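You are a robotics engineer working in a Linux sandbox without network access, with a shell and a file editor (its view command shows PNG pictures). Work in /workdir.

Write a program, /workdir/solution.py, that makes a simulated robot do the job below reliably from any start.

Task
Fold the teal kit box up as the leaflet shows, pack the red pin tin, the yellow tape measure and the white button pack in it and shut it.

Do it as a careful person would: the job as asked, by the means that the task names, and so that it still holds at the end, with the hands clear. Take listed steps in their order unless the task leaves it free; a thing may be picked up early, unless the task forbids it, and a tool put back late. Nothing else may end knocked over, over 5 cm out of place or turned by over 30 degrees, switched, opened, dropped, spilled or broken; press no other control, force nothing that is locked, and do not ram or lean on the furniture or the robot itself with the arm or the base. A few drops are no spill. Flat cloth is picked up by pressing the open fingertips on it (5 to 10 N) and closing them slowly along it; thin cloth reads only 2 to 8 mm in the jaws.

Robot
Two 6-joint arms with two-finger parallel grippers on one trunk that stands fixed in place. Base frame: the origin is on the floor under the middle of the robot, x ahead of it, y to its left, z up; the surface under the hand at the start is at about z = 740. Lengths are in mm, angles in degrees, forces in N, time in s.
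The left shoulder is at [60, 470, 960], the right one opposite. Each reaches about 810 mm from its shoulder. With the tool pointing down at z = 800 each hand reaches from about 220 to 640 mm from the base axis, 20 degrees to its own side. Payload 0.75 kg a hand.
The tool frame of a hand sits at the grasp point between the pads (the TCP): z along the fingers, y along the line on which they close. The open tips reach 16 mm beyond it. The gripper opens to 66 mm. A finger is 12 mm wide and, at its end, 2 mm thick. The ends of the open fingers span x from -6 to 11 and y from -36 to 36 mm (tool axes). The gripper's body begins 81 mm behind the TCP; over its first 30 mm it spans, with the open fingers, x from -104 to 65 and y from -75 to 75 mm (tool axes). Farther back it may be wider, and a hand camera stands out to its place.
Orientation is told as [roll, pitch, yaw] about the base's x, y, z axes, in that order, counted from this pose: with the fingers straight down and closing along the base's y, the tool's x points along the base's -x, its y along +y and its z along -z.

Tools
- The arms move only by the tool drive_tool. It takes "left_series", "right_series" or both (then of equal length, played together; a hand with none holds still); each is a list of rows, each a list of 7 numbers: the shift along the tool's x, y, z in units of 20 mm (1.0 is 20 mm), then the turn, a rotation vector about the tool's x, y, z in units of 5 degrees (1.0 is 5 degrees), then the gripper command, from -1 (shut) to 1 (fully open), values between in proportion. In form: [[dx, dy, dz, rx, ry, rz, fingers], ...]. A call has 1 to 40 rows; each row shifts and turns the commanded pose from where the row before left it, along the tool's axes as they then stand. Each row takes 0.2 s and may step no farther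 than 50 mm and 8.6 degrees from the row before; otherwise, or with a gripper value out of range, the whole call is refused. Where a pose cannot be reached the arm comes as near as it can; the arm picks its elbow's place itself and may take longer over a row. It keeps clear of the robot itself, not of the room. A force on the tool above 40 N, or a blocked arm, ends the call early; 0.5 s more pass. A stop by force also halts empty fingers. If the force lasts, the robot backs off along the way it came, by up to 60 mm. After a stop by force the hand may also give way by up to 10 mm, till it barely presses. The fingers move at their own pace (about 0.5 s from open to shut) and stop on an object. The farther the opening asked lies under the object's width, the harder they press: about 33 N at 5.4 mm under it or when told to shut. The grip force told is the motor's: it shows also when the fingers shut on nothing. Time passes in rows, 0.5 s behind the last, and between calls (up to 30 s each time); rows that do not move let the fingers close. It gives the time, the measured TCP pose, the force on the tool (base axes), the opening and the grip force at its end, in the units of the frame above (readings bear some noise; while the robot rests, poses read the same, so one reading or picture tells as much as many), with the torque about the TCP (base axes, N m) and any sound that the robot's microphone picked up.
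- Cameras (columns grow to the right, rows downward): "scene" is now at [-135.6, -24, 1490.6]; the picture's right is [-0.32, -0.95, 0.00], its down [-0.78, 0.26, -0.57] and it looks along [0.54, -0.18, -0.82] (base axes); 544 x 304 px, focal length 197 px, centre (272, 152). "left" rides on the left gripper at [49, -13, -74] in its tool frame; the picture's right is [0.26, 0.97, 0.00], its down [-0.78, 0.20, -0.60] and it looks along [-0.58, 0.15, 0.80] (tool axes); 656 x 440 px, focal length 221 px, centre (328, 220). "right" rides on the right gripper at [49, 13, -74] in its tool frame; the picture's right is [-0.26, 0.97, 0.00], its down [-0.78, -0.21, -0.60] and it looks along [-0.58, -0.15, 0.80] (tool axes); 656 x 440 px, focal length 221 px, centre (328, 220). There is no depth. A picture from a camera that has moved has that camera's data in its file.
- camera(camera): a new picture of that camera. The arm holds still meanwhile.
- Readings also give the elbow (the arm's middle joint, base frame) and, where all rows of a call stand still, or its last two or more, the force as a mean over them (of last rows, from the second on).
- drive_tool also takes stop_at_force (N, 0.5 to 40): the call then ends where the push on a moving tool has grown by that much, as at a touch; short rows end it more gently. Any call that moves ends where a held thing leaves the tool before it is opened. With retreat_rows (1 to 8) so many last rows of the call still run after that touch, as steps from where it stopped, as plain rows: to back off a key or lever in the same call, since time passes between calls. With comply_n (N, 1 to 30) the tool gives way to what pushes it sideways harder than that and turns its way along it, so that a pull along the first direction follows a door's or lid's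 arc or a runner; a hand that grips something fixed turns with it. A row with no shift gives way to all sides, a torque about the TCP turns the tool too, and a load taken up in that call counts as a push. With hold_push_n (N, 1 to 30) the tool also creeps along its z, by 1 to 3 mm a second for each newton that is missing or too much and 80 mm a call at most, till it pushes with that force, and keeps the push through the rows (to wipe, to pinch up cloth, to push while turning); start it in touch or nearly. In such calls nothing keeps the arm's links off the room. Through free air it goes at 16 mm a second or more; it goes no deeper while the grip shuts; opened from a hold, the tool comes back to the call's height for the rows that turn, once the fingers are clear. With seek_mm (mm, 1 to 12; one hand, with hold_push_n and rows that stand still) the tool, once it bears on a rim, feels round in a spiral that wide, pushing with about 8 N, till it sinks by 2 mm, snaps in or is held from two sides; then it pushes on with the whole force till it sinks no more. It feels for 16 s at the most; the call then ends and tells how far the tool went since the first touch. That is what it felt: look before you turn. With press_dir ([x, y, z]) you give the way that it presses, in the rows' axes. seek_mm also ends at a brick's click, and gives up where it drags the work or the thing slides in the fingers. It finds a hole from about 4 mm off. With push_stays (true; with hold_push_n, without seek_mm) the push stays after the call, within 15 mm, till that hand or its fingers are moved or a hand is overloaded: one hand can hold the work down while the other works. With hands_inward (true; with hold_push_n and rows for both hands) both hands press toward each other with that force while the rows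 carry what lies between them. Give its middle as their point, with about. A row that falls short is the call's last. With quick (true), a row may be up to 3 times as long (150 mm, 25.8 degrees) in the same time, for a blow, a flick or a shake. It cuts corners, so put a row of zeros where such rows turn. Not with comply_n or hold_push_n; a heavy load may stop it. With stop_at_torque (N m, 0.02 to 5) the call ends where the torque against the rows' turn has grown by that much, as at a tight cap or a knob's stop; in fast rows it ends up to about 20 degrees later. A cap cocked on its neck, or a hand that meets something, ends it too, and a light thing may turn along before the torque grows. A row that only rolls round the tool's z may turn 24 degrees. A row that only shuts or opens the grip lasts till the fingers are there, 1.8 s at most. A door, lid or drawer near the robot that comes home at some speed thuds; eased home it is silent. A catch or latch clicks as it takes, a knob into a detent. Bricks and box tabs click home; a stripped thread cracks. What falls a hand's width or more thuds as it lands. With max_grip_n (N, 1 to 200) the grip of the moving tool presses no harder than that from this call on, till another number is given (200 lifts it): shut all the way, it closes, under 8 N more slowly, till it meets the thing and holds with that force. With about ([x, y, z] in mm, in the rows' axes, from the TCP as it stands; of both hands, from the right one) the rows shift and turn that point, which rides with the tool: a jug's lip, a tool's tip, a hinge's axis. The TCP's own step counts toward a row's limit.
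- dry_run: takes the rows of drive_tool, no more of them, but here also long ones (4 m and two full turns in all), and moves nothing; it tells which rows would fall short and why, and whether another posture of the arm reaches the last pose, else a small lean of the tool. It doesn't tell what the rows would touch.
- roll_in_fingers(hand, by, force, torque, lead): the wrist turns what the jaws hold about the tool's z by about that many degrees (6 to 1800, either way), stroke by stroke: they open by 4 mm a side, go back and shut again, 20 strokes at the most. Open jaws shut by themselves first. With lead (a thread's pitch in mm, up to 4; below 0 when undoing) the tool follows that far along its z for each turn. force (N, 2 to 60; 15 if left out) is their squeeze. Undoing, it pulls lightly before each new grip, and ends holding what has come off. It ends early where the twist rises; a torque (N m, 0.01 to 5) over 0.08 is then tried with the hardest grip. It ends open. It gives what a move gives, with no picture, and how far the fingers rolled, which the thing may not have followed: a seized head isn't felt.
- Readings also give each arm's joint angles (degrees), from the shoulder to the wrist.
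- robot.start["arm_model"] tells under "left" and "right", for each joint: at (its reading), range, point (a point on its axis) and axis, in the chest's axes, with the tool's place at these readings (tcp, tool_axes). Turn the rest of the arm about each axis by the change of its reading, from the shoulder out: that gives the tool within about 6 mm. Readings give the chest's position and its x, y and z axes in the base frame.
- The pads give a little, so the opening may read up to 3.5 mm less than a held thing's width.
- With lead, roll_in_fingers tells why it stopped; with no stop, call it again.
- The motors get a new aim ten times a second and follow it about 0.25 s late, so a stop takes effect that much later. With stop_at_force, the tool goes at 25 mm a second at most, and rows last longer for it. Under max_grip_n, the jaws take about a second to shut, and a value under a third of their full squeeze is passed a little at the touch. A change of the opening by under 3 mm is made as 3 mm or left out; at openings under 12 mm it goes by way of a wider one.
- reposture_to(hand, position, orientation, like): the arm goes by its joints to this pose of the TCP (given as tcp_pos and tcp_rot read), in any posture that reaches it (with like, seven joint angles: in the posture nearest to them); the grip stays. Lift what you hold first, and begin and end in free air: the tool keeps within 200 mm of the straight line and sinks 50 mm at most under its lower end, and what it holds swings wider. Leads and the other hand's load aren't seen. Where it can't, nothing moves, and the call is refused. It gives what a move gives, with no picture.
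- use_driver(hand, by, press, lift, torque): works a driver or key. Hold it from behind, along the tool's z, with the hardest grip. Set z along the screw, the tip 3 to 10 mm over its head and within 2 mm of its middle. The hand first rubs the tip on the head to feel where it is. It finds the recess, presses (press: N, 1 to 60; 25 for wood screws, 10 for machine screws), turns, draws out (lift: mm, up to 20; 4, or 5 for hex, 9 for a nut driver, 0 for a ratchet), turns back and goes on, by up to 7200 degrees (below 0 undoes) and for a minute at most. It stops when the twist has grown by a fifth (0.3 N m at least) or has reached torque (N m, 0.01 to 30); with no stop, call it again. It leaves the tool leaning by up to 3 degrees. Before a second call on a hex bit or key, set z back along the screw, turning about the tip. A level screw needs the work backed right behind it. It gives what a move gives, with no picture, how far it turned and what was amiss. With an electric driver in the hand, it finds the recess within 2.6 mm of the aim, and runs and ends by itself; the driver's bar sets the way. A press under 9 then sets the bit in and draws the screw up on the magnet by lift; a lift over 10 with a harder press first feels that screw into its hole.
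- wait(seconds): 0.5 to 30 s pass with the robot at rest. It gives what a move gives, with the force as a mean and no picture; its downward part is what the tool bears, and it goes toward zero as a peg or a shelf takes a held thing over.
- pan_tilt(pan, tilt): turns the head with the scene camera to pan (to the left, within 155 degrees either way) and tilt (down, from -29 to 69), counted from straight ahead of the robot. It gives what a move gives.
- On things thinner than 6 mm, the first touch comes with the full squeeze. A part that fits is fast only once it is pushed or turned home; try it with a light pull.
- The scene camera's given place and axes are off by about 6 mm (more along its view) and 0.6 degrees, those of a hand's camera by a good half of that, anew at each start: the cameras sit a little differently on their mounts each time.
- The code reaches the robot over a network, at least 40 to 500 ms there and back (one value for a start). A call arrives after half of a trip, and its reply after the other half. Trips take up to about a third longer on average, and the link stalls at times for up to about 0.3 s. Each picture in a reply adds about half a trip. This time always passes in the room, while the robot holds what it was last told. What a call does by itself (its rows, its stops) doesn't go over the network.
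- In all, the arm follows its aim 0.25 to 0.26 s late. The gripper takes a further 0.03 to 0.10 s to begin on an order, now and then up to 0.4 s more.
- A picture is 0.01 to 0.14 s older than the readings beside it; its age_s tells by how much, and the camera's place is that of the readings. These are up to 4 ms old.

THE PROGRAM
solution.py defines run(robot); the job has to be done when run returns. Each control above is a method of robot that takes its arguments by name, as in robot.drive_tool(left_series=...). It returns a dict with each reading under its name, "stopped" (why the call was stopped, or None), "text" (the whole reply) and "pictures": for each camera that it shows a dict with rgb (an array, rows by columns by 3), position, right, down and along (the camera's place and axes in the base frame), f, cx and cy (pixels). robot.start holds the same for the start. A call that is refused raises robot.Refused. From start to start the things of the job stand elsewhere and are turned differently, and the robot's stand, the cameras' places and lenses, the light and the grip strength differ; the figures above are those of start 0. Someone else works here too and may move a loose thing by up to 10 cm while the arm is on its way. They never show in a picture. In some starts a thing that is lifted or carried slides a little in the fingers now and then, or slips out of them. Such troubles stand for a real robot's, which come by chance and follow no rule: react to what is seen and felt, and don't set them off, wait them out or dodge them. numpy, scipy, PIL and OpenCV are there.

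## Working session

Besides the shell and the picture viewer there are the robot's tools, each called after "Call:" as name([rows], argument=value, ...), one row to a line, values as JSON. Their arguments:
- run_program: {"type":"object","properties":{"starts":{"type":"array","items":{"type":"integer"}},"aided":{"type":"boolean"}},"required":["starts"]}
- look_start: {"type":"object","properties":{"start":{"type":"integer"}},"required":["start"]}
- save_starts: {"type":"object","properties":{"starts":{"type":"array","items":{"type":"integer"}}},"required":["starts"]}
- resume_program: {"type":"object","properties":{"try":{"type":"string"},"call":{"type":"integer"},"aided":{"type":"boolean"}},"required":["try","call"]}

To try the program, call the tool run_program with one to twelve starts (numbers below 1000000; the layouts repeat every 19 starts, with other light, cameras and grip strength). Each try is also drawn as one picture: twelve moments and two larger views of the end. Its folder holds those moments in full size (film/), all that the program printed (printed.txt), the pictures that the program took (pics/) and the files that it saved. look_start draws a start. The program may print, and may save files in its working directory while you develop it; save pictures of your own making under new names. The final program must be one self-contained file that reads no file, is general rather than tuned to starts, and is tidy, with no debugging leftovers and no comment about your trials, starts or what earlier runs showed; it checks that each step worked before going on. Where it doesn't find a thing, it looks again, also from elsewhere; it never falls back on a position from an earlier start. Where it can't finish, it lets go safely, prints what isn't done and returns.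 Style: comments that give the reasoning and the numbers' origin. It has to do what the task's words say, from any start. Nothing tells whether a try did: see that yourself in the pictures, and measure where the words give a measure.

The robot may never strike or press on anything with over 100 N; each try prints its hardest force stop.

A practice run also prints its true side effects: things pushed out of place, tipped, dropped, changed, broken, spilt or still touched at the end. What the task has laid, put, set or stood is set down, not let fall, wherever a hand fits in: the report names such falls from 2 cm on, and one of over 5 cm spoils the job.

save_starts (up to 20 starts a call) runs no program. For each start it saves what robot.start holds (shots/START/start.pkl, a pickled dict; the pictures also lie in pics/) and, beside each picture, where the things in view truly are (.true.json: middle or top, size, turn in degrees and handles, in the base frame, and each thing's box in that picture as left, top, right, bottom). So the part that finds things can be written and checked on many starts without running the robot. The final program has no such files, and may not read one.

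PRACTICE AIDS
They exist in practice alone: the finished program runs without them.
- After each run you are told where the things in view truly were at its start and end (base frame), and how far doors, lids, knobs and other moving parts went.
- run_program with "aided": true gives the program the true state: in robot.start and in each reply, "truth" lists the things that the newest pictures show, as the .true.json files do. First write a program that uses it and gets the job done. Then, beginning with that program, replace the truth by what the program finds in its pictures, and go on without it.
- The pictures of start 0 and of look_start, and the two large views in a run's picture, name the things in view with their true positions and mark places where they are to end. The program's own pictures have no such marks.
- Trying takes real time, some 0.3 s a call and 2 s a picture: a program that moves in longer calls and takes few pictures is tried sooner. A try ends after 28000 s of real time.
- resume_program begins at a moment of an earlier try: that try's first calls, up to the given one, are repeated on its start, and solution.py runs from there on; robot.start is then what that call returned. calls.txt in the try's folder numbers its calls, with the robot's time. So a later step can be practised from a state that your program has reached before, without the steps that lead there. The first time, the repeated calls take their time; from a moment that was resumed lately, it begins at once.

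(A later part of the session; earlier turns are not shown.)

```bash
cd /workdir/dev; cat src/c_motion.py src/f_stroke.py; cat sec
```

```text
# ---------------------------------------------------------------------------------------------
# Moving. Plans are made for the true fingertips; the calibration turns them into joint angles,
# and the command leads those by each joint's sag and friction.
# ---------------------------------------------------------------------------------------------
FULL_OPENING = 66.0
# Motor torque for each degree that a joint is held off its command (N m).
JOINT_STIFFNESS = vec(1.2, 3.9, 3.3, 0.3, 1.8, 0.3)


class Pose:
    """Where the fingertips are to be: their middle, the tool's axes, their opening (mm), and the
    force (N) and moment (N mm) with which they are to bear on what they touch there."""

    def __init__(self, p, R, opening, push=(0, 0, 0), twist=(0, 0, 0)):
        self.p, self.R, self.opening = np.array(p, float), R, opening
        self.push, self.twist = np.array(push, float), np.array(twist, float)

    def but(self, **changes):
        return Pose(**{**vars(self), **changes})

    def shifted(self, by):
        return self.but(p=self.p + by)

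    def free(self, above=0.0):
        return self.but(p=self.p + above * Z, push=0 * Z, twist=0 * Z)

    def placed(self, placing):
        """From the frame of a box to that of the room; for an array of placings, a stack of poses."""
        R = rot(Z, placing[..., 2])
        return Pose(R @ self.p + placing * [1, 1, 0], R @ self.R, self.opening, R @ self.push, R @ self.twist)

    def finger(self, direction):
        """The tip of the finger that lies toward a direction."""
        return self.p + self.R[:, 1] * np.sign(self.R[:, 1] @ direction) * self.opening / 2

    def steps_to(self, other, step):
        """How many rows lead to another pose, at step mm a row (a degree counts as 4 mm)."""
        turn = length(turn_of(other.R @ self.R.T))
        return int(np.ceil(max(length(other.p - self.p), 4 * turn, abs(other.opening - self.opening) / 2,
                               length(other.push - self.push), 1e-6) / step))

    def toward(self, other, share):
        between = {key: value + (vars(other)[key] - value) * share for key, value in vars(self).items()}
        return Pose(**{**between, 'R': turn_by(turn_of(other.R @ self.R.T) * share) @ self.R})


def aim(heading, elevation, spin=0.0):
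    """Tool axes for fingers that point toward a heading and so many degrees below the level. With no
    spin they close level and the hand camera is underneath; with 90 they close in an upright plane."""
    return rot(Z, heading) @ rot(Y, elevation - 90) @ rot(Z, spin) @ FINGERS_DOWN


def inside_range(q):
    """By how many degrees the joint that is nearest to an end of its range stays short of it."""
    return np.minimum(q - JOINT_RANGE[:, 0], JOINT_RANGE[:, 1] - q).min(-1)


class Arm:
    def __init__(self, hand, reply):
        self.hand, self.cal, self.offset = hand, Calibration(hand), np.zeros(3)
        # For each joint: its steady lag and its lag by friction (degrees), and how sure these are.
        self.lag = np.column_stack([np.zeros(6), [0.3, 0.65, 0.55, 0.1, 0.15, 0.4]])
        self.doubt = np.tile(np.diag([0.5, 0.2]) ** 2, (6, 1, 1))
        # The commands that the rows of the last call left, and how much further (mm) it has learnt to keep off the deck.
        self.trail, self.wary = [], 0.0
        self.read(reply)
        self.restart(reply)

    def read(self, reply):
        self.q = joint_angles(self.hand, *read_pose(reply, self.hand))
        self.opening = reply[self.hand + '_opening']
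        self.force = np.array(reply[self.hand + '_contact_force'])
        # A wrist that has passed through the straight is bent backward; plans and calibration do not hold for that.
        self.flipped = reply[self.hand + '_joint angles'][5] < -3

    def restart(self, reply, command=None):
        """At the start and after a stop by force, the robot takes the measured pose as its command."""
        self.command = command or read_pose(reply, self.hand)
        self.goal, self.sense, self.ahead = self.pose, np.zeros(6), np.zeros(3)
        self.doubt[:, 0, 0] += 0.3 ** 2

    def correct(self, offset):
        """Takes the hand to lie so far from where its calibration has it, as its camera shows hereabouts."""
        self.cal.values[6:9] += offset - self.offset
        self.goal, self.offset = self.goal.shifted(offset - self.offset), offset

    @property
    def pose(self):
        return Pose(*self.cal.tip(self.q), self.opening)

    def joints(self, pose):
        return self.cal.joints(pose.p, pose.R)

    def reaches(self, pose):
        return inside_range(self.joints(pose)) > 1

    def swing(self, start, end):
        """Poses from one to another, on the way that turns each joint evenly."""
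        first, last = self.joints(start), self.joints(end)
        count = max(start.steps_to(end, 30), int(np.abs(last - first).max() / 7) + 1)
        return [Pose(*self.cal.tip(first + (last - first) * t), start.opening + (end.opening - start.opening) * t)
                for t in np.linspace(0, 1, count + 1)]

    def give(self, q, pose):
        """How far the joints yield to the load on the fingertips."""
        p, R, joints = chain(self.hand, q)
        moments = [np.sum(axis * (np.cross(p + R @ TIP - point, pose.push) + pose.twist), -1) for point, axis in joints]
        return np.stack(moments, -1) / 1000 / JOINT_STIFFNESS

    def rows(self, path, quick=False):
        """The rows of drive_tool for a list of poses. Keeps track of the command that they leave."""
        rows, last, self.trail = [], self.q, []
        for pose in path:
            q = self.joints(pose)
            self.sense = np.clip(self.sense + (q - last) / 0.08, -1, 1)
            p, R, _ = chain(self.hand, q + self.lag[:, 0] + self.lag[:, 1] * self.sense + self.give(q, pose))
            shift, turn = (p - self.command[0]) @ self.command[1], turn_of(self.command[1].T @ R)
            # A row may be 50 mm and 8.6 degrees long, a quick one thrice that; the next row makes up for the rest.
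            share = min(1, (3 if quick else 1) / max(length(shift) / 49, length(turn) / 8.4, 0.1))
            self.command = (self.command[0] + self.command[1] @ shift * share, self.command[1] @ turn_by(turn * share))
            grip = np.clip(2 * pose.opening / FULL_OPENING - 1, -1, 1)
            rows.append([float(v) for v in (*(shift * share / 20), *(turn * share / 5), grip)])
            self.doubt[:, 0, 0] += 0.04 ** 2 * length(shift) / 10
            self.trail.append(self.command)
            self.goal, last = pose, q
        return rows

    def learn(self, before):
        """After a move through free air, a Kalman filter takes the miss of each joint into its lags."""
        behind = joint_angles(self.hand, *self.command) - self.q
        # More force than the joints' friction can account for means that the air was not free.
        if length(self.force) > 19:
            return
        # With the wrist nearly straight, its two rolls cannot be told apart.
        for j in range(6) if self.q[4] > 20 else (0, 1, 2):
            seen = vec(1, self.sense[j])
            surprise = behind[j] - seen @ self.lag[j]
            slid = (self.q[j] - before[j]) * self.sense[j] > 0.05
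            if abs(self.sense[j]) == 1 and (slid or surprise * self.sense[j] > 0):
                gain = self.doubt[j] @ seen / (seen @ self.doubt[j] @ seen + 0.1 ** 2)
                self.lag[j] += gain * np.clip(surprise, -1.5, 1.5)
                self.lag[j, 1] = np.clip(self.lag[j, 1], 0, 1.3)
                self.doubt[j] += np.diag([0.04, 0.015]) ** 2 - np.outer(gain, seen @ self.doubt[j])


class Body:
    """The robot: both arms and the cameras."""

    def __init__(self, robot):
        self.robot, self.reply = robot, robot.start
        self.arms = {hand: Arm(hand, robot.start) for hand in HANDS}
        self.scene_error = np.zeros(6)
        self.heard, self.looked = '', False

    def play(self, paths, free=False, **options):
        """Runs a list of poses, one for each row, on one or both hands. Tells whether it ran to its end."""
        count, first = max(map(len, paths.values())), 0
        paths = {hand: path + path[-1:] * (count - len(path)) for hand, path in paths.items()}
        for hand, path in paths.items():
            if min(inside_range(self.arms[hand].joints(pose)) for pose in path) < -8.5:
                raise Stopped(f'the {hand} arm does not reach far enough')
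        while first < count:
            before = {hand: self.arms[hand].q for hand in paths}
            series = {hand + '_series': self.arms[hand].rows(path[first:first + 40], 'quick' in options)
                      for hand, path in paths.items()}
            self.reply = self.robot.drive_tool(**series, **options)
            text = self.reply['text']
            self.heard, self.looked = self.heard + text, False
            for arm in self.arms.values():
                arm.read(self.reply)
            short = re.search(r'as far as the arm can: row (\d+)', text)
            if self.reply['stopped'] or short:
                for hand in paths:
                    arm = self.arms[hand]
                    # A row that falls short ends the call as well, but leaves the command as near to its own as may be.
                    arm.restart(self.reply, None if self.reply['stopped'] or free else arm.trail[int(short.group(1)) - 1])
                    if re.search(f"{hand} hand out of reach.*robot's body", text):
                        arm.wary = min(arm.wary + 4, 8)
                # A flap that slides off a finger counts as a lost load; that is no reason to stop.
                lost = re.search(r'stopped in row (\d+).*left the tool', text)
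                if not lost or free:
                    return False
                first += max(int(lost.group(1)) - 2, 1)
                continue
            if any(self.arms[hand].flipped for hand in paths):
                return False
            for hand in paths if free else ():
                self.arms[hand].learn(before[hand])
            first += 40
        return True

    def path(self, hand, poses, step):
        path, last = [], self.arms[hand].goal
        for pose in poses:
            count = last.steps_to(pose, step)
            path += [last.toward(pose, (i + 1) / count) for i in range(count)]
            last = pose
        return path

    def move(self, hand, *poses, step=4.0, **options):
        """Takes a hand through poses at step mm a row, where it may touch things."""
        return self.play({hand: self.path(hand, poses, step)}, **options)

    def release(self, hand, *poses, step=4.0, **options):
        """Like move, for jaws that open while a finger bears on something. They answer a row sooner than the arm, so they are told a row later."""
        path = self.path(hand, poses, step)
        return self.play({hand: [pose.but(opening=before.opening) for pose, before in zip(path + path[-1:], [self.arms[hand].goal] + path)]}, **options)

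    def follow(self, hand, poses, every=1, limit=(14, 10), step=6.0, **options):
        """Takes a hand through poses under load. The arm is soft, so after every few poses its command is
        set further ahead by a share of what it lacks, up to a limit (mm; sideways, and up or down)."""
        arm = self.arms[hand]
        for first in range(0, len(poses), every):
            some = poses[first:first + every]
            if not self.move(hand, *[pose.shifted(arm.ahead) for pose in some], step=step, **options):
                raise Stopped(f'the {hand} hand was stopped')
            ahead = arm.ahead + 0.65 * (some[-1].p - arm.pose.p)
            arm.ahead = vec(*ahead[:2] * min(1, limit[0] / max(length(ahead[:2]), 1e-6)), np.clip(ahead[2], -limit[1], limit[1]))

    def fly(self, hand, *poses, step=20.0, within=None):
        """Takes a hand through poses in free air, and then closes in on the last to within so many mm."""
        arm, path = self.arms[hand], self.path(hand, poses, step)
        arm.ahead = np.zeros(3)
        done = self.play({hand: path + path[-1:]}, free=True)
        for _ in range(4):
            if not done or within is None or length(arm.pose.p - poses[-1].p) < within:
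                break
            done = self.play({hand: [poses[-1]] * 2}, free=True)
        if not done:
            raise Stopped(f'the {hand} hand was stopped on its way')

    def reposture(self, hand, pose):
        """Takes a hand to a pose by its joints, in the posture that the plans assume."""
        arm = self.arms[hand]
        q = arm.joints(pose)
        p, R, _ = chain(hand, q)
        with suppress(self.robot.Refused):
            self.reply = self.robot.reposture_to(hand=hand, position=p.tolist(), like=np.insert(q, 2, 0).tolist(),
                                                 orientation=Rotation.from_matrix(R @ FINGERS_DOWN).as_euler('xyz', degrees=True).tolist())
            arm.read(self.reply)
            arm.restart(self.reply, None if self.reply['stopped'] else (p, R))

    def look(self, name):
        reply = self.robot.camera(camera=name)
        picture, self.heard = reply['pictures'][name], self.heard + reply['text']
        if name not in HANDS:
            return View(name, picture)
        return View(name, picture, self.arms[name].q, self.arms[name].opening, self.arms[name].cal.mount())

    def camera(self, view):
        return self.arms[view.name].cal.camera(view.q) if view.name in HANDS else moved(view.given, self.scene_error)


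# ---------------------------------------------------------------------------------------------
# Folding a flap with one hand. One fingertip pins the card just inside the crease, the other takes
# the flap's edge, and the hand leans over about the first; so the blank is not pushed about.
# ---------------------------------------------------------------------------------------------
# A crease that was bent to an angle springs back to SET_SHARE of what lay beyond SET_FROM degrees.
SET_SHARE, SET_FROM = 0.6, 14.0
# A crease's spring (N mm for each degree and each mm of its length).
CREASE_STIFFNESS = 0.047
# At a greater lean the rail of the fingers would come down on the card.
MOST_LEAN = 50.0
# Under this angle a flap's rim sticks to the finger that presses on it (friction 0.7); above, it slides.
STICKING = 33.0
# A fingertip sinks into what it presses on by 1 mm for 17 N. With the outer tip so much lower than the inner
# one (mm), it bears two thirds of the load, and so reaches down to the very bottom of a flat flap's rim.
DIP = 3.5
# For each flap: where along its crease it may be taken, the heading of a hand that closes across it, and its span.
GRIPS = {'far': ((0, 55, -55), -90, 51), 'near': ((0, 55, -55), -90, 51),
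         'far wing': ((-205, -240), -90, 43), 'near wing': ((205, 240), -90, 43), 'tuck': ((0, 40, -40), 0, 44)}


def set_after(bend):
    return SET_SHARE * (bend - SET_FROM)


def crease_moment(name, now, bend):
    """What it takes (N mm) to bend a crease that rests at one angle to another."""
    panel = PANELS[name]
    return CREASE_STIFFNESS * np.ptp(panel.outline @ panel.axis[:2]) * max(bend - max(now, set_after(bend)), 0)


class Stroke:
    """One stroke on a flap, at a place along its crease."""

    def __init__(self, box, name, along):
        panel, (_, heading, self.span) = PANELS[name], GRIPS[name]
        self.name, self.set = name, max(box[name], 0.0)
        self.outward, self.axis = box.R @ panel.outward, box.R @ panel.axis
        self.crease = box.at(*(panel.crease + along * panel.axis)[:2], CARD)
        self.upright = aim(box['yaw'] + heading, 90)
        if self.set < STICKING:
            # The open jaws have to span the inner tip's inset and the flap, with some mm to spare.
            self.inset = min(62 - self.span * cos(self.set), 15)
            self.opening = self.inset + self.span * cos(self.set) + 3.5
        else:
            # The outer tip has to come down beyond the flap's edge, which is less sure when it is raised.
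            beyond = self.span * cos(self.set) + 4 + 4 * sin(self.set)
            self.inset = min(FULL_OPENING - beyond, 42)
            self.opening = min(self.inset + beyond + 1, FULL_OPENING)
        # A new crease takes 4 N at the rim, and a fingertip holds on a rim with 0.3 of the squeeze.
        self.squeeze = np.interp(self.set, [2, 10], [16, 8])
        self.lean = np.interp(self.inset, [26, 42], [MOST_LEAN, 42])
        self.hover = self.pose(-3, self.opening, 0).but(opening=FULL_OPENING).free(80)

    def pose(self, lean, opening, press, bend=0.0, drag=0.0, outer=0.0):
        """The inner tip is on the card, and the hand drags away from the flap with so many N. The outer tip
        bears a share of the press."""
        turn = rot(self.axis, lean)
        half = turn @ self.outward * opening / 2
        # As the flap leans over, the outer tip's push passes ever nearer to the inner tip.
        moment = crease_moment(self.name, self.set, bend) * np.clip(1 + self.inset * cos(bend) / 40, 0, 1)
        return Pose(self.crease - self.inset * self.outward + half, turn @ self.upright, opening,
                    -press * Z - drag * self.outward, np.cross(half, press * Z) * (1 - 2 * outer) + self.axis * moment)

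    def pinned_at(self, pose):
        """Takes the crease to lie by the inner tip of a pose; the blank moves with that tip."""
        self.crease = self.crease + (pose.finger(-self.outward) + self.inset * self.outward - self.crease) * [1, 1, 0]

    def opening_for(self, lean, bend):
        """The opening at which the outer finger holds the flap at an angle, by its face or else by its tip."""
        crease = vec(self.inset * cos(lean) - CARD / 2 * sin(lean), -self.inset * sin(lean) - CARD / 2 * cos(lean))
        along = vec(cos(bend - lean), sin(bend - lean))
        root = crease + CARD / 2 * vec(along[1], -along[0])
        edge = root + self.span * along
        tip = root + along * min(self.span, -root[1] / max(along[1], 0.01))
        return max(edge[0] - 0.1 * edge[1], tip[0])

    def holding(self, lean, bend, press, drag=0.0, under=0.0, outer=0.0):
        """The jaws hold the flap at an angle, and are asked for so many mm less than that takes."""
        opening = self.opening_for(lean, bend)
        return self.pose(lean, opening, press, bend, drag, outer).but(opening=opening - under)

    def carried(self, lean):
        """The flap's angle at a lean, while its edge sticks to the finger where it was caught."""
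        sine = (self.span * sin(self.set) + self.inset * sin(lean)) / self.span
        return max(self.set, lean + min(np.degrees(np.arcsin(min(sine, 1))), 60))


def strokes_on(name):
    """The step of folding a flap: the strokes that it takes from here on, at any place along the crease."""
    def step(box):
        points = raised(box, [part for part, panel in PANELS.items() if name in (part, panel.parent)])
        for hand in HANDS if name in ('far', 'near') else ('left',):
            for along in GRIPS[name][0]:
                now, last = Stroke(box, name, along), Stroke(box.but({name: max(box[name], 70)}), name, along)
                # The leans lie close together, since the wrist may come near to straight at any of them.
                poses = [now.hover, now.pose(-3, now.opening, 20, outer=0.5),
                         *(now.holding(lean, now.carried(lean), 16) for lean in (10, 19, 27, 35, 43, now.lean)), last.holding(last.lean, 140, 14)]
                yield Way((hand, along), {hand: poses}, clearance(poses, points))
    return step


class Folder(Placer):
    # The hand's true lean is known to a degree or so; what a failed catch shows of it goes into the next.
    dip = DIP

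    def set_astride(self, hand, stroke):
        """Sets the fingertips down on both sides of a flat flap. Gives the lean and the press, or None if it is stopped."""
        body, arm = self.body, self.arms[hand]
        lean, press = -np.degrees(self.dip / stroke.opening), 13
        for again in (False, True, True):
            if not body.move(hand, stroke.pose(lean, stroke.opening, press, outer=0.6), step=4):
                return None
            # The force that is read includes the joints' friction, and must stay well under the robot's stop at 40 N.
            press = np.clip(press + 28 - length(arm.force), 12, 22)
            lack = self.dip - (arm.pose.finger(-stroke.outward) - arm.pose.finger(stroke.outward))[2]
            if again and abs(lack) < 0.4:
                break
            lean -= np.clip(1.3 * lack, -1.2, 1.2)
        return lean, press

    def catch_rim(self, hand, stroke):
        """The inner tip pulls the rim against the outer finger. Gives the press that it then has, or None if that fails."""
        body, arm = self.body, self.arms[hand]
        if stroke.set > 8:
            press = 13
            body.move(hand, stroke.pose(0, stroke.opening, press), step=4)
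            catch = [stroke.holding(0, stroke.set, press, 2, under) for under in (-2, 0, 2, 5, 8, 11, 11, 11)]
        else:
            astride = self.set_astride(hand, stroke)
            if astride is None:
                return None
            lean, press = astride
            catch = [stroke.holding(lean + more, stroke.set, press, 3, under, outer) for more, under, outer in
                     ((0.6, 0, 0.3), (0.6, 3, 0.3), (0, 3, 0.6), (0, 6, 0.6), (0, 13, 0.6), (0.7, 13, 0.4), (1.5, 13, 0.15), (2.2, 13, 0), (3, 13, 0))]
        if not body.play({hand: catch}, max_grip_n=stroke.squeeze):
            return None
        if body.reply[hand + '_gripper_force'] < 2:
            # If the hand has gone outward, the inner tip has slid over the card; if not, the outer one over the rim.
            self.dip = np.clip(self.dip + (-1.4 if (arm.pose.p - catch[-1].p) @ stroke.outward > 3 else 0.7), 0.5, 5.5)
            return None
        stroke.inset = np.clip(stroke.inset + arm.opening + 1 - stroke.opening_for(0, stroke.set), 3, 22)
        stroke.pinned_at(arm.pose)
        return press

    def lean_over(self, hand, stroke, press):
        """The jaws squeeze the rim so hard that friction lifts it as the hand leans; hardest and slowest till a new crease
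        has given, at about 20 degrees. Gives the lean that is reached and whether the rim came along."""
        stages = [(stroke.squeeze, np.arange(2, 28, 2.5)), (7, (30, 35, 40, 45, 50))]
        for squeeze, leans in stages if stroke.set < 8 else [(stroke.squeeze, (2, 6, 11, 16, 21, 26, 32, 38, 44, 50))]:
            path = [stroke.holding(a, stroke.carried(a), press - max(a - 25, 0) / 5, 3, 8) for a in leans]
            if not self.body.play({hand: path}, max_grip_n=squeeze) or self.body.reply[hand + '_gripper_force'] < 1.5:
                return leans[-1], False
        return leans[-1], True

    @guarded
    def lift(self, name, hand, along):
        """Raises a flap from the table. Each lean leaves it higher, so the next catches its rim further up on the finger."""
        body, arm, stroke = self.body, self.arms[hand], Stroke(self.box, name, along)
        start, crease = stroke.pose(-3, stroke.opening, 0), stroke.crease
        self.expect({name: self.box[name]}, moved=12)
        body.fly(hand, start.free(10 + stroke.span * sin(stroke.set)), within=1.8)
        body.move(hand, start, step=4)
        press = self.catch_rim(hand, stroke)
        if press:
            lean, caught = self.lean_over(hand, stroke, press)
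            # A leaning fingertip bites into the card. So it stays where it is till the hand is upright again.
            stroke.pinned_at(arm.pose)
            body.move(hand, stroke.pose(lean * 0.6, arm.opening + 3 * caught, 6), stroke.pose(0, arm.opening + 9 * caught, 3), step=20)
            self.box = self.box.placed(self.box.placing + stroke.crease - crease)
            if caught:
                self.expect({name: set_after(stroke.carried(lean))})
            else:
                self.dip = min(self.dip + 0.4, 5.5)
        here = arm.pose.but(opening=arm.goal.opening)
        body.move(hand, here, here.free(8), here.but(opening=FULL_OPENING).free(16), step=6)
        body.fly(hand, stroke.hover.shifted(stroke.crease - crease))
        self.observe(hand)

    @guarded
    def stroke(self, name, hand, along, bend, squeeze):
        """Takes a flap that stands steeply enough to slide on the finger, and bends it far over."""
        body, arm, stroke = self.body, self.arms[hand], Stroke(self.box, name, along)
        lean, reached, start = stroke.lean, stroke.carried(stroke.lean), stroke.pose(-2, stroke.opening, 0)
        body.fly(hand, start.free(stroke.span * sin(stroke.set) + 12), within=1.5)
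        body.fly(hand, start.free(10), step=10, within=2.5)
        # A side's ears meet the walls' panels at 140 degrees, and are bent back a little.
        self.expect({ear: min(self.box[ear], -15) for ear in EARS if PANELS[ear].parent == name}, 18)
        self.expect({name: max(stroke.set, min(set_after(bend), 85))}, moved=12)
        body.move(hand, start, stroke.pose(0, stroke.opening, 16), step=4)
        path = [stroke.holding(a, stroke.carried(a), 16 - a / 25) for a in np.linspace(0, lean, 11)]
        if body.move(hand, *path, step=16, max_grip_n=18):
            folding = [stroke.holding(lean, a, 14) for a in np.arange(bend, min(reached, bend - 1), -6)[::-1]]
            body.play({hand: body.path(hand, folding, 10) + folding[-1:] * 3}, max_grip_n=squeeze)
        # A leaning fingertip that is driven into the card sticks in it. So the press comes off before the jaws open.
        wide = np.minimum(stroke.opening_for(lean, reached) + vec(0, 6, 14), FULL_OPENING)
        for _ in range(3):
            if body.release(hand, stroke.pose(lean, arm.opening, 2).but(opening=arm.goal.opening), stroke.pose(lean, wide[0], 2), step=5):
                break
        body.move(hand, stroke.pose(lean - 22, wide[1], 5), stroke.pose(lean - 32, wide[2], 0), stroke.pose(8, stroke.opening, 0).free(8), step=12)
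        body.fly(hand, stroke.hover)
        self.observe(hand)

    def lift_flap(self, name, later):
        self.dip = DIP
        for _ in range(14):
            if self.box[name] >= STICKING:
                return
            self.lift(name, *self.get_ready(strokes_on(name), later))
        if self.box[name] < STICKING:
            raise Failed(f'the {name} flap does not come off the table')

    def fold(self, name, strokes, enough, bend, squeeze, later):
        """Strokes a flap till some strokes have left it at a sufficient angle; a second one adds about 5 degrees."""
        for _ in range(strokes + 3):
            self.lift_flap(name, later)
            self.stroke(name, *self.get_ready(strokes_on(name), later), bend, squeeze)
            strokes -= self.box[name] >= enough
            if not strokes:
                break
        if self.box[name] < enough - 5:
            raise Failed(f'the {name} flap does not stay folded')
#!/bin/bash
# sec RUNDIR_SUFFIX from-regex lines width
sed 's/  */ /g; s/\[ /[/g; s/ \]/]/g' $(ls -d /workdir/runs/$1* | tail -1)/log.txt | awk -v n=${3:-30} "/$2/{f=1} f&&c<n{print; c++}" | sed 's/\.\([] ]\)/\1/g' | cut -c1-${4:-130}
```

```bash
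cd /workdir/dev; grep -n "lock_front\|crease_front\|roll_front" ../runs/062_start38/log.txt | head; ./sec 062_start38 'crease_front' 210 190
```

```text
414:>crease_front
426:  380 crease_front r [   1 -145   56] e[ 0.8 -0.5 -3. ] F[ 2 -1 -6] o37 g1 | fr=23.2 to=7.4 in=6.3
427:  381 crease_front r [  -1 -114   92] e[-0.7 -1.3 -0.3] F[-2 -7  0] o37 g1 | fr=50.8
428:  382 crease_front r [  -1 -154   17] e[-1.3  4.   4.1] F[0 1 2] o36 g0 | fr=21.1 to=1.3 in=1.3
430:  384 crease_front l [   1 -104   26] e[ 0.9  1.5 -1.7] F[-2  3  3] o0 g2 | 
431:  385 crease_front l [  -2 -105   28] e[-1.5  0.  -0.5] F[-3  4  3] o0 g2 | fr=20.1
432:  386 crease_front l [   0 -106    6] e[ 0.3 -0.4  0.2] F[ 2 -3 20] o0 g2 | x=320 y=123 tilt=1 fr=0.6 to=6.8 in=6 ba=-1
433:  387 crease_front r [  -1 -148   37] e[-0.9  1.   0.3] F[ 1  0 -8] o37 g1 | x=319 to=24.9 in=13.2
434:  388 crease_front r [  -1 -130   53] e[-0.7 -0.9  0.5] F[-3 -8  0] o37 g2 | to=53.2
435:  389 crease_front r [ -34 -185   22] e[3.4 3.6 3.8] F[2 1 3] o0 g18 | to=24 in=1.4
>crease_front
 369 get_under_front r [3 -183 15] e[2.5 -0 -0] F[-2 -4 3] o36 g0 | 
 370 get_under_front r [1 -182 15] e[1.5 1.2 0.4] F[0 -1 3] o36 g0 | 
 371 get_under_front l [92 -1 30] e[0.5 -1.1 0.9] F[0 -1 1] o28 g0 | 
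 372 get_under_front l [92 -1 29] e[0.9 -0.9 0] F[2 -3 4] o2 g12 | x=320 z=741 F=90.2
 373 get_under_front l [91 0 69] e[-0.9 -0.4 -2] F[0 0 -6] o2 g12 | z=765 tilt=11 F=79.2
 374 get_under_front r [1 -157 14] e[0.6 0.5 -0.1] F[-3 -5 3] o36 g0 | 
 375 get_under_front l [91 -1 78] e[-0 -0.5 -0.9] F[0 1 -4] o28 g0 | x=319 y=121 z=743 tilt=1 fr=3.1 to=1.6 in=1.2 F=84.4
 376 go l [2 55 18] e[1.9 -2.2 1.2] F[-3 2 4] o0 g2 | y=122
 377 go l [2 55 17] e[1.9 -1.8 0.4] F[3 -2 -4] o0 g1 | 
 378 go l [0 57 16] e[0.2 0.3 -0] F[4 -3 -4] o0 g2 | 
 379 press l [0 56 6] e[-0.3 -1 0.1] F[0 0 22] o0 g2 | z=741 tilt=0 fr=5.1
 380 crease_front r [1 -145 56] e[0.8 -0.5 -3] F[2 -1 -6] o37 g1 | fr=23.2 to=7.4 in=6.3
 381 crease_front r [-1 -114 92] e[-0.7 -1.3 -0.3] F[-2 -7 0] o37 g1 | fr=50.8
 382 crease_front r [-1 -154 17] e[-1.3 4 4.1] F[0 1 2] o36 g0 | fr=21.1 to=1.3 in=1.3
 383 let_go l [-1 57 52] e[-1 1.2 0.6] F[4 -2 -4] o0 g2 | z=742
 384 crease_front l [1 -104 26] e[0.9 1.5 -1.7] F[-2 3 3] o0 g2 | 
 385 crease_front l [-2 -105 28] e[-1.5 0 -0.5] F[-3 4 3] o0 g2 | fr=20.1
 386 crease_front l [0 -106 6] e[0.3 -0.4 0.2] F[2 -3 20] o0 g2 | x=320 y=123 tilt=1 fr=0.6 to=6.8 in=6 ba=-1
 387 crease_front r [-1 -148 37] e[-0.9 1 0.3] F[1 0 -8] o37 g1 | x=319 to=24.9 in=13.2
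 388 crease_front r [-1 -130 53] e[-0.7 -0.9 0.5] F[-3 -8 0] o37 g2 | to=53.2
 389 crease_front r [-34 -185 22] e[3.4 3.6 3.8] F[2 1 3] o0 g18 | to=24 in=1.4
 ! 390 ['stopped in row 7 (right hand): the force on the tool passed its limit at 40 N (the readings are from after the stop); the commanded pose is now the measured one']
 390 crease_front r [-27 -165 24] e[0 0 0] F[2 2 0] o0 g0 | x=337 y=133 yaw=-11
>back_off
 391 withdraw l [26 -92 51] e[17.7 -6.7 33.3] F[4 -4 -5] o10 g0 | tilt=0 fr=8.4
 392 withdraw l [23 -88 131] e[15 -3.2 35.8] F[0 -2 -4] o10 g0 | 
 393 withdraw r [-31 -176 34] e[-2.4 -0.4 -0.5] F[1 5 -6] o10 g0 | 
 394 withdraw r [-29 -179 94] e[-0.9 -2.5 -0.7] F[1 3 -3] o10 g0 | 
 -> 397 lr 0.75/546 [-0.4 0.2 0.6] [-0.3 0 0.8] x=337 y=133 yaw=-11 fr=8.4 to=23.9 in=1.2 Ff=87.9 Nf=89.4 F=84.3 N=83.8 Fb=92.9 Nb=93.4 ERR to 10/24 in 9/1 
 margin crease_step 7.7
 margin crease_step 7.7
 398 go l [108 7 130] e[16 7 30.6] F[-8 5 0] o28 g0 | 
 399 go r [-4 -180 121] e[-3.8 -5.4 -3.9] F[0 -1 -4] o66 g0 | 
 -> 402 lr 0.76/530 [-0.1 0.1 0.5] [-0.6 -0.2 0.1] x=337 y=133 yaw=-11 fr=8.4 to=23.9 in=1.2 Ff=87.9 Nf=89.4 F=84.3 N=83.8 Fb=92.9 Nb=93.4 
 margin crease_step 9.0
 margin crease_step 9.0
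>crease_front
 403 get_under_front r [-3 -179 17] e[-3.1 1.6 1.2] F[-1 -4 4] o36 g0 | fr=7 to=20.4 in=0.2
 404 get_under_front r [-2 -178 16] e[-1.7 2.4 0.8] F[0 0 3] o36 g0 | 
 405 get_under_front r [-1 -180 15] e[-1.2 -0.2 -0.7] F[1 2 -4] o36 g0 | y=132
 406 get_under_front r [-1 -155 16] e[-0.6 -0.7 0.4] F[-1 -5 3] o36 g0 | fr=8.2
 407 crease_front l [5 -111 48] e[5.4 -5.7 20] F[-3 2 3] o0 g5 | 
 408 crease_front l [4 -108 35] e[3.5 -2.3 6.9] F[2 0 2] o0 g4 | 
 409 crease_front l [1 -106 31] e[1 -1.1 2.6] F[1 0 3] o0 g4 | 
 410 crease_front l [0 -106 29] e[-0.2 -0.6 1] F[2 0 2] o0 g4 | 
 411 crease_front l [0 -107 6] e[0.5 -1.5 0.3] F[1 0 22] o0 g4 | fr=0.1
 412 crease_front r [0 -142 43] e[-0.1 0.5 -1.7] F[1 -1 -7] o37 g2 | to=43.6 in=6.6
 413 crease_front r [0 -129 53] e[-0.3 -1.9 -0.8] F[-2 -9 0] o37 g2 | to=62.2 in=10.6
 414 crease_front r [-35 -185 22] e[0.8 3 2.4] F[1 1 3] o0 g18 | to=28.8 in=1.4
 415 crease_front r [-35 -140 36] e[1 0.8 3.5] F[-2 -9 2] o0 g18 | to=66.8 in=9.6
 416 crease_front r [-37 -130 35] e[-0.8 0.2 -0.5] F[-1 -9 4] o0 g18 | to=83.3
 417 crease_front r [-37 -119 33] e[-0.9 -0.3 -0.7] F[-1 -7 4] o0 g18 | to=101.7
 418 crease_front r [-37 -112 30] e[-0.5 -3 0.5] F[-5 -22 16] o0 g18 | y=133 to=118 in=5.8
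 419 crease_front r [-37 -170 30] e[0.2 4.6 1] F[2 5 -5] o0 g18 | to=58.8 in=1.4
 420 leave_front r [-3 -176 124] e[-3.3 -0.6 -0.8] F[-1 1 -5] o66 g0 | 
 421 let_go l [1 -108 78] e[0.3 -1.3 2] F[3 -2 -4] o0 g4 | y=132 fr=8
 -> 424 lr 0.66/414 [-0.7 1.7 1.1] [-0.3 -0.3 -0.9] x=337 y=132 yaw=-11 fr=8 to=58.8 in=1.4 Ff=87.9 Nf=89.4 F=84.3 N=83.8 Fb=92.9 Nb=93.4 ERR in -1/1 
 margin roll_step -25.0
>best_placing
<best_placing [312 120 -5] cpu 1.6
>slide [312 120 -5]
 425 go r [88 -457 243] e[4.4 -3.6 3.1] F[3 3 1] o66 g0 | 
 426 go l [94 0 109] e[5 -0.3 -0.1] F[-8 4 0] o46 g0 | 
 -> 428 l 0.66/349 [-0.3 -0.3 0.5] x=337 y=132 yaw=-11 fr=8 to=58.8 in=1.4 Ff=87.9 Nf=89.4 F=84.3 N=83.8 Fb=92.9 Nb=93.4 
 429 tow l [90 -4 63] e[1.4 -3.8 0.1] F[1 -1 3] o46 g0 | 
 430 tow l [90 -1 63] e[1 -0.8 -0.2] F[-8 5 1] o46 g0 | 
 431 tow l [89 -2 28] e[-0.1 -1.8 -0.8] F[2 -1 2] o46 g0 | 
 432 tow l [88 -2 27] e[-1.2 -1.2 -2] F[6 -5 0] o2 g23 | x=335 y=133 F=89.2
 433 tow l [69 -7 32] e[-0.8 -0.5 -1.2] F[7 -4 -4] o2 g23 | x=315 y=122 yaw=-6 z=744 tilt=1
 434 tow l [69 -7 33] e[-1 -0.9 0.2] F[9 -5 -3] o2 g22 | y=121 yaw=-5 z=745 tilt=2 F=88.2
 435 tow l [70 -8 65] e[-0.2 -1.6 0.5] F[0 0 -4] o46 g0 | x=314 y=120 z=742 tilt=0 F=84.4
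 436 tow l [71 -6 110] e[1.1 0.6 0.6] F[0 -1 -4] o46 g0 | 
 -> 438 l 0.71/370 [0.2 0.4 0.5] x=314 y=120 yaw=-5 fr=8.4 to=58.7 in=1.4 Ff=87.8 Nf=89.4 F=84.4 N=83.8 Fb=92.8 Nb=93.4 
 margin roll_step 12.0
 margin roll_step 12.0
 439 go l [-11 50 79] e[-10.8 -6.5 3.1] F[5 -2 -4] o0 g12 | 
 440 go r [-5 -171 126] e[-5.2 4.5 1] F[-2 -5 1] o66 g0 | 
 -> 443 lr 0.78/600 [-0.4 0.3 0.5] [-0.5 -0.7 0.6] x=314 y=120 yaw=-5 fr=8.4 to=58.7 in=1.4 Ff=87.8 Nf=89.4 F=84.4 N=83.8 Fb=92.8 Nb=93.4 
 margin roll_step 12.0
 margin roll_step 12.0
>roll_front 22
 444 go l [-4 51 17] e[-4.2 -5.7 0.5] F[-2 2 3] o0 g12 | 
 445 go l [-5 54 17] e[-4.9 -2.7 1.2] F[5 -2 -3] o0 g12 | 
 446 go l [-1 53 18] e[-1.3 -3.4 2] F[-1 1 -1] o0 g12 | 
 447 go l [-1 54 17] e[-1.2 -2.3 0.9] F[2 -1 2] o0 g12 | 
 448 go l [-2 55 16] e[-1.8 -1.6 0.1] F[0 0 2] o0 g12 | 
 449 press l [-4 55 7] e[-3.8 -2.2 0.4] F[-1 1 19] o0 g12 | z=741
 450 roll_front r [-3 -148 81] e[-2.7 2.3 1.9] F[1 0 4] o66 g0 | 
 451 roll_front r [-2 -151 78] e[-1.9 -0.3 -1] F[-2 0 2] o66 g0 | 
 452 roll_front r [0 -109 34] e[-0.2 -1 -0.8] F[-3 -4 4] o66 g0 | 
 453 roll_front r [0 -99 25] e[0.3 -0.3 0] F[-1 -3 4] o66 g0 | 
 454 roll_front r [1 -89 38] e[0.8 1 -0.8] F[1 -2 -6] o66 g0 | fr=27.1
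 455 roll_front r [1 -83 52] e[0.6 -0.8 -2.5] F[5 4 -7] o66 g1 | y=121 z=743 tilt=1 fr=41.2
 456 roll_front r [0 -74 63] e[0.3 -1.1 -0.2] F[2 -1 0] o66 g1 | fr=63.4 ba=1.4
 457 roll_front r [0 -66 64] e[0.1 -4.3 -3.8] F[-1 -10 2] o66 g0 | y=122 z=742 tilt=0 fr=77.5 to=53.5 ba=0.2
 458 roll_front r [1 -60 58] e[0.7 1.3 5.7] F[-4 -14 9] o61 g16 | x=315 y=125 z=741 fr=74.6 to=74.4
 459 roll_front r [0 -57 51] e[0.5 0.4 3.3] F[-2 -14 9] o58 g16 | to=85.9 in=6 Ff=91.3 Nf=92.9
 460 roll_front r [1 -56 43] e[0.8 -0.2 -0.7] F[-2 -13 11] o54 g18 | to=92.3 in=14.7 Ff=92.4 Nf=94.2 F=90.1 N=90.1
 461 roll_front r [1 -62 44] e[0.7 -2.6 -8.9] F[4 2 1] o54 g18 | y=133 fr=54.3 to=98.8 in=8.9 Ff=86.1 Nf=89.6 F=88
 462 roll_front r [0 -56 48] e[0.4 0.4 1.1] F[-1 -10 1] o54 g20 | y=134 yaw=-6 z=745 tilt=3 fr=58.7 in=12.4 Ff=117 Nf=117.1 F=89.8 ba=2.8
 463 roll_front r [1 -58 34] e[1.3 -2.6 -6.6] F[1 -11 1] o53 g18 | x=314 z=742 tilt=1 fr=61.7 to=97 in=13.7 Ff=130.6 Nf=131.3 ba=0.8
Traceback (most recent call last):
 File "solution.py", line 2755, in stages
 job.do(logged, *a); save(job, f'{i}')
 ~~~~~~^^^^^^^^^^^^
 File "solution.py", line 2612, in do
 step(*settings)
 ~~~~^^^^^^^^^^^
 File "solution.py", line 2752, in logged
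 try: step(*a)
 ~~~~^^^^
 File "solution.py", line 2169, in lock_front
 self.roll_front(self.get_ready(roll_step))
 ~~~~~~~~~~~~~~~^^^^^^^^^^^^^^^^^^^^^^^^^^^
 File "solution.py", line 2689, in g
 t = time.process_time(); log(f'>{name}', *[x for x in a if isinstance(x, (str, int, float, np.ndarray))]); r = f(self, *a, **k)
 ~^^^^^^^^^^^^^^^
 File "solution.py", line 1224, in run
 step(self, *settings)
 ~~~~^^^^^^^^^^^^^^^^^
 File "solution.py", line 2146, in roll_front
 body.follow('right', poses[1:], limit=(6, 9), step=6, max_grip_n=20)
 ~~~~~~~~~~~^^^^^^^^^^^^^^^^^^^^^^^^^^^^^^^^^^^^^^^^^^^^^^^^^^^^^^^^^
 File "solution.py", line 1095, in follow
 if not self.move(hand, *[pose.shifted(arm.ahead) for pose in some], step=step, **options):
 ~~~~~~~~~^^^^^^^^^^^^^^^^^^^^^^^^^^^^^^^^^^^^^^^^^^^^^^^^^^^^^^^^^^^^^^^^^^^^^^^^^
 File "solution.py", line 1082, in move
 return self.play({hand: self.path(hand, poses, step)}, **options)
 ~~~~~~~~~^^^^^^^^^^^^^^^^^^^^^^^^^^^^^^^^^^^^^^^^^^^^^^^^^
 File "solution.py", line 2670, in spy_play
 try: done = _play(self, paths, free, **options)
 ~~~~~^^^^^^^^^^^^^^^^^^^^^^^^^^^^^^
 File "solution.py", line 1046, in play
 self.reply = self.robot.drive_tool(**series, **options)
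 ~~~~~~~~~~~~~~~~~~~~~^^^^^^^^^^^^^^^^^^^^^
 File "solution.py", line 2650, in call
 if r.get('t', 0) > VARIANT.get('limit', 1e9) or time.time() - T0 > VARIANT.get('wall', 1e9): raise RuntimeError('time cap')
 ^^^^^^^^^^^^^^^^^^^^^^^^^^^^^^
RuntimeError: time cap
```

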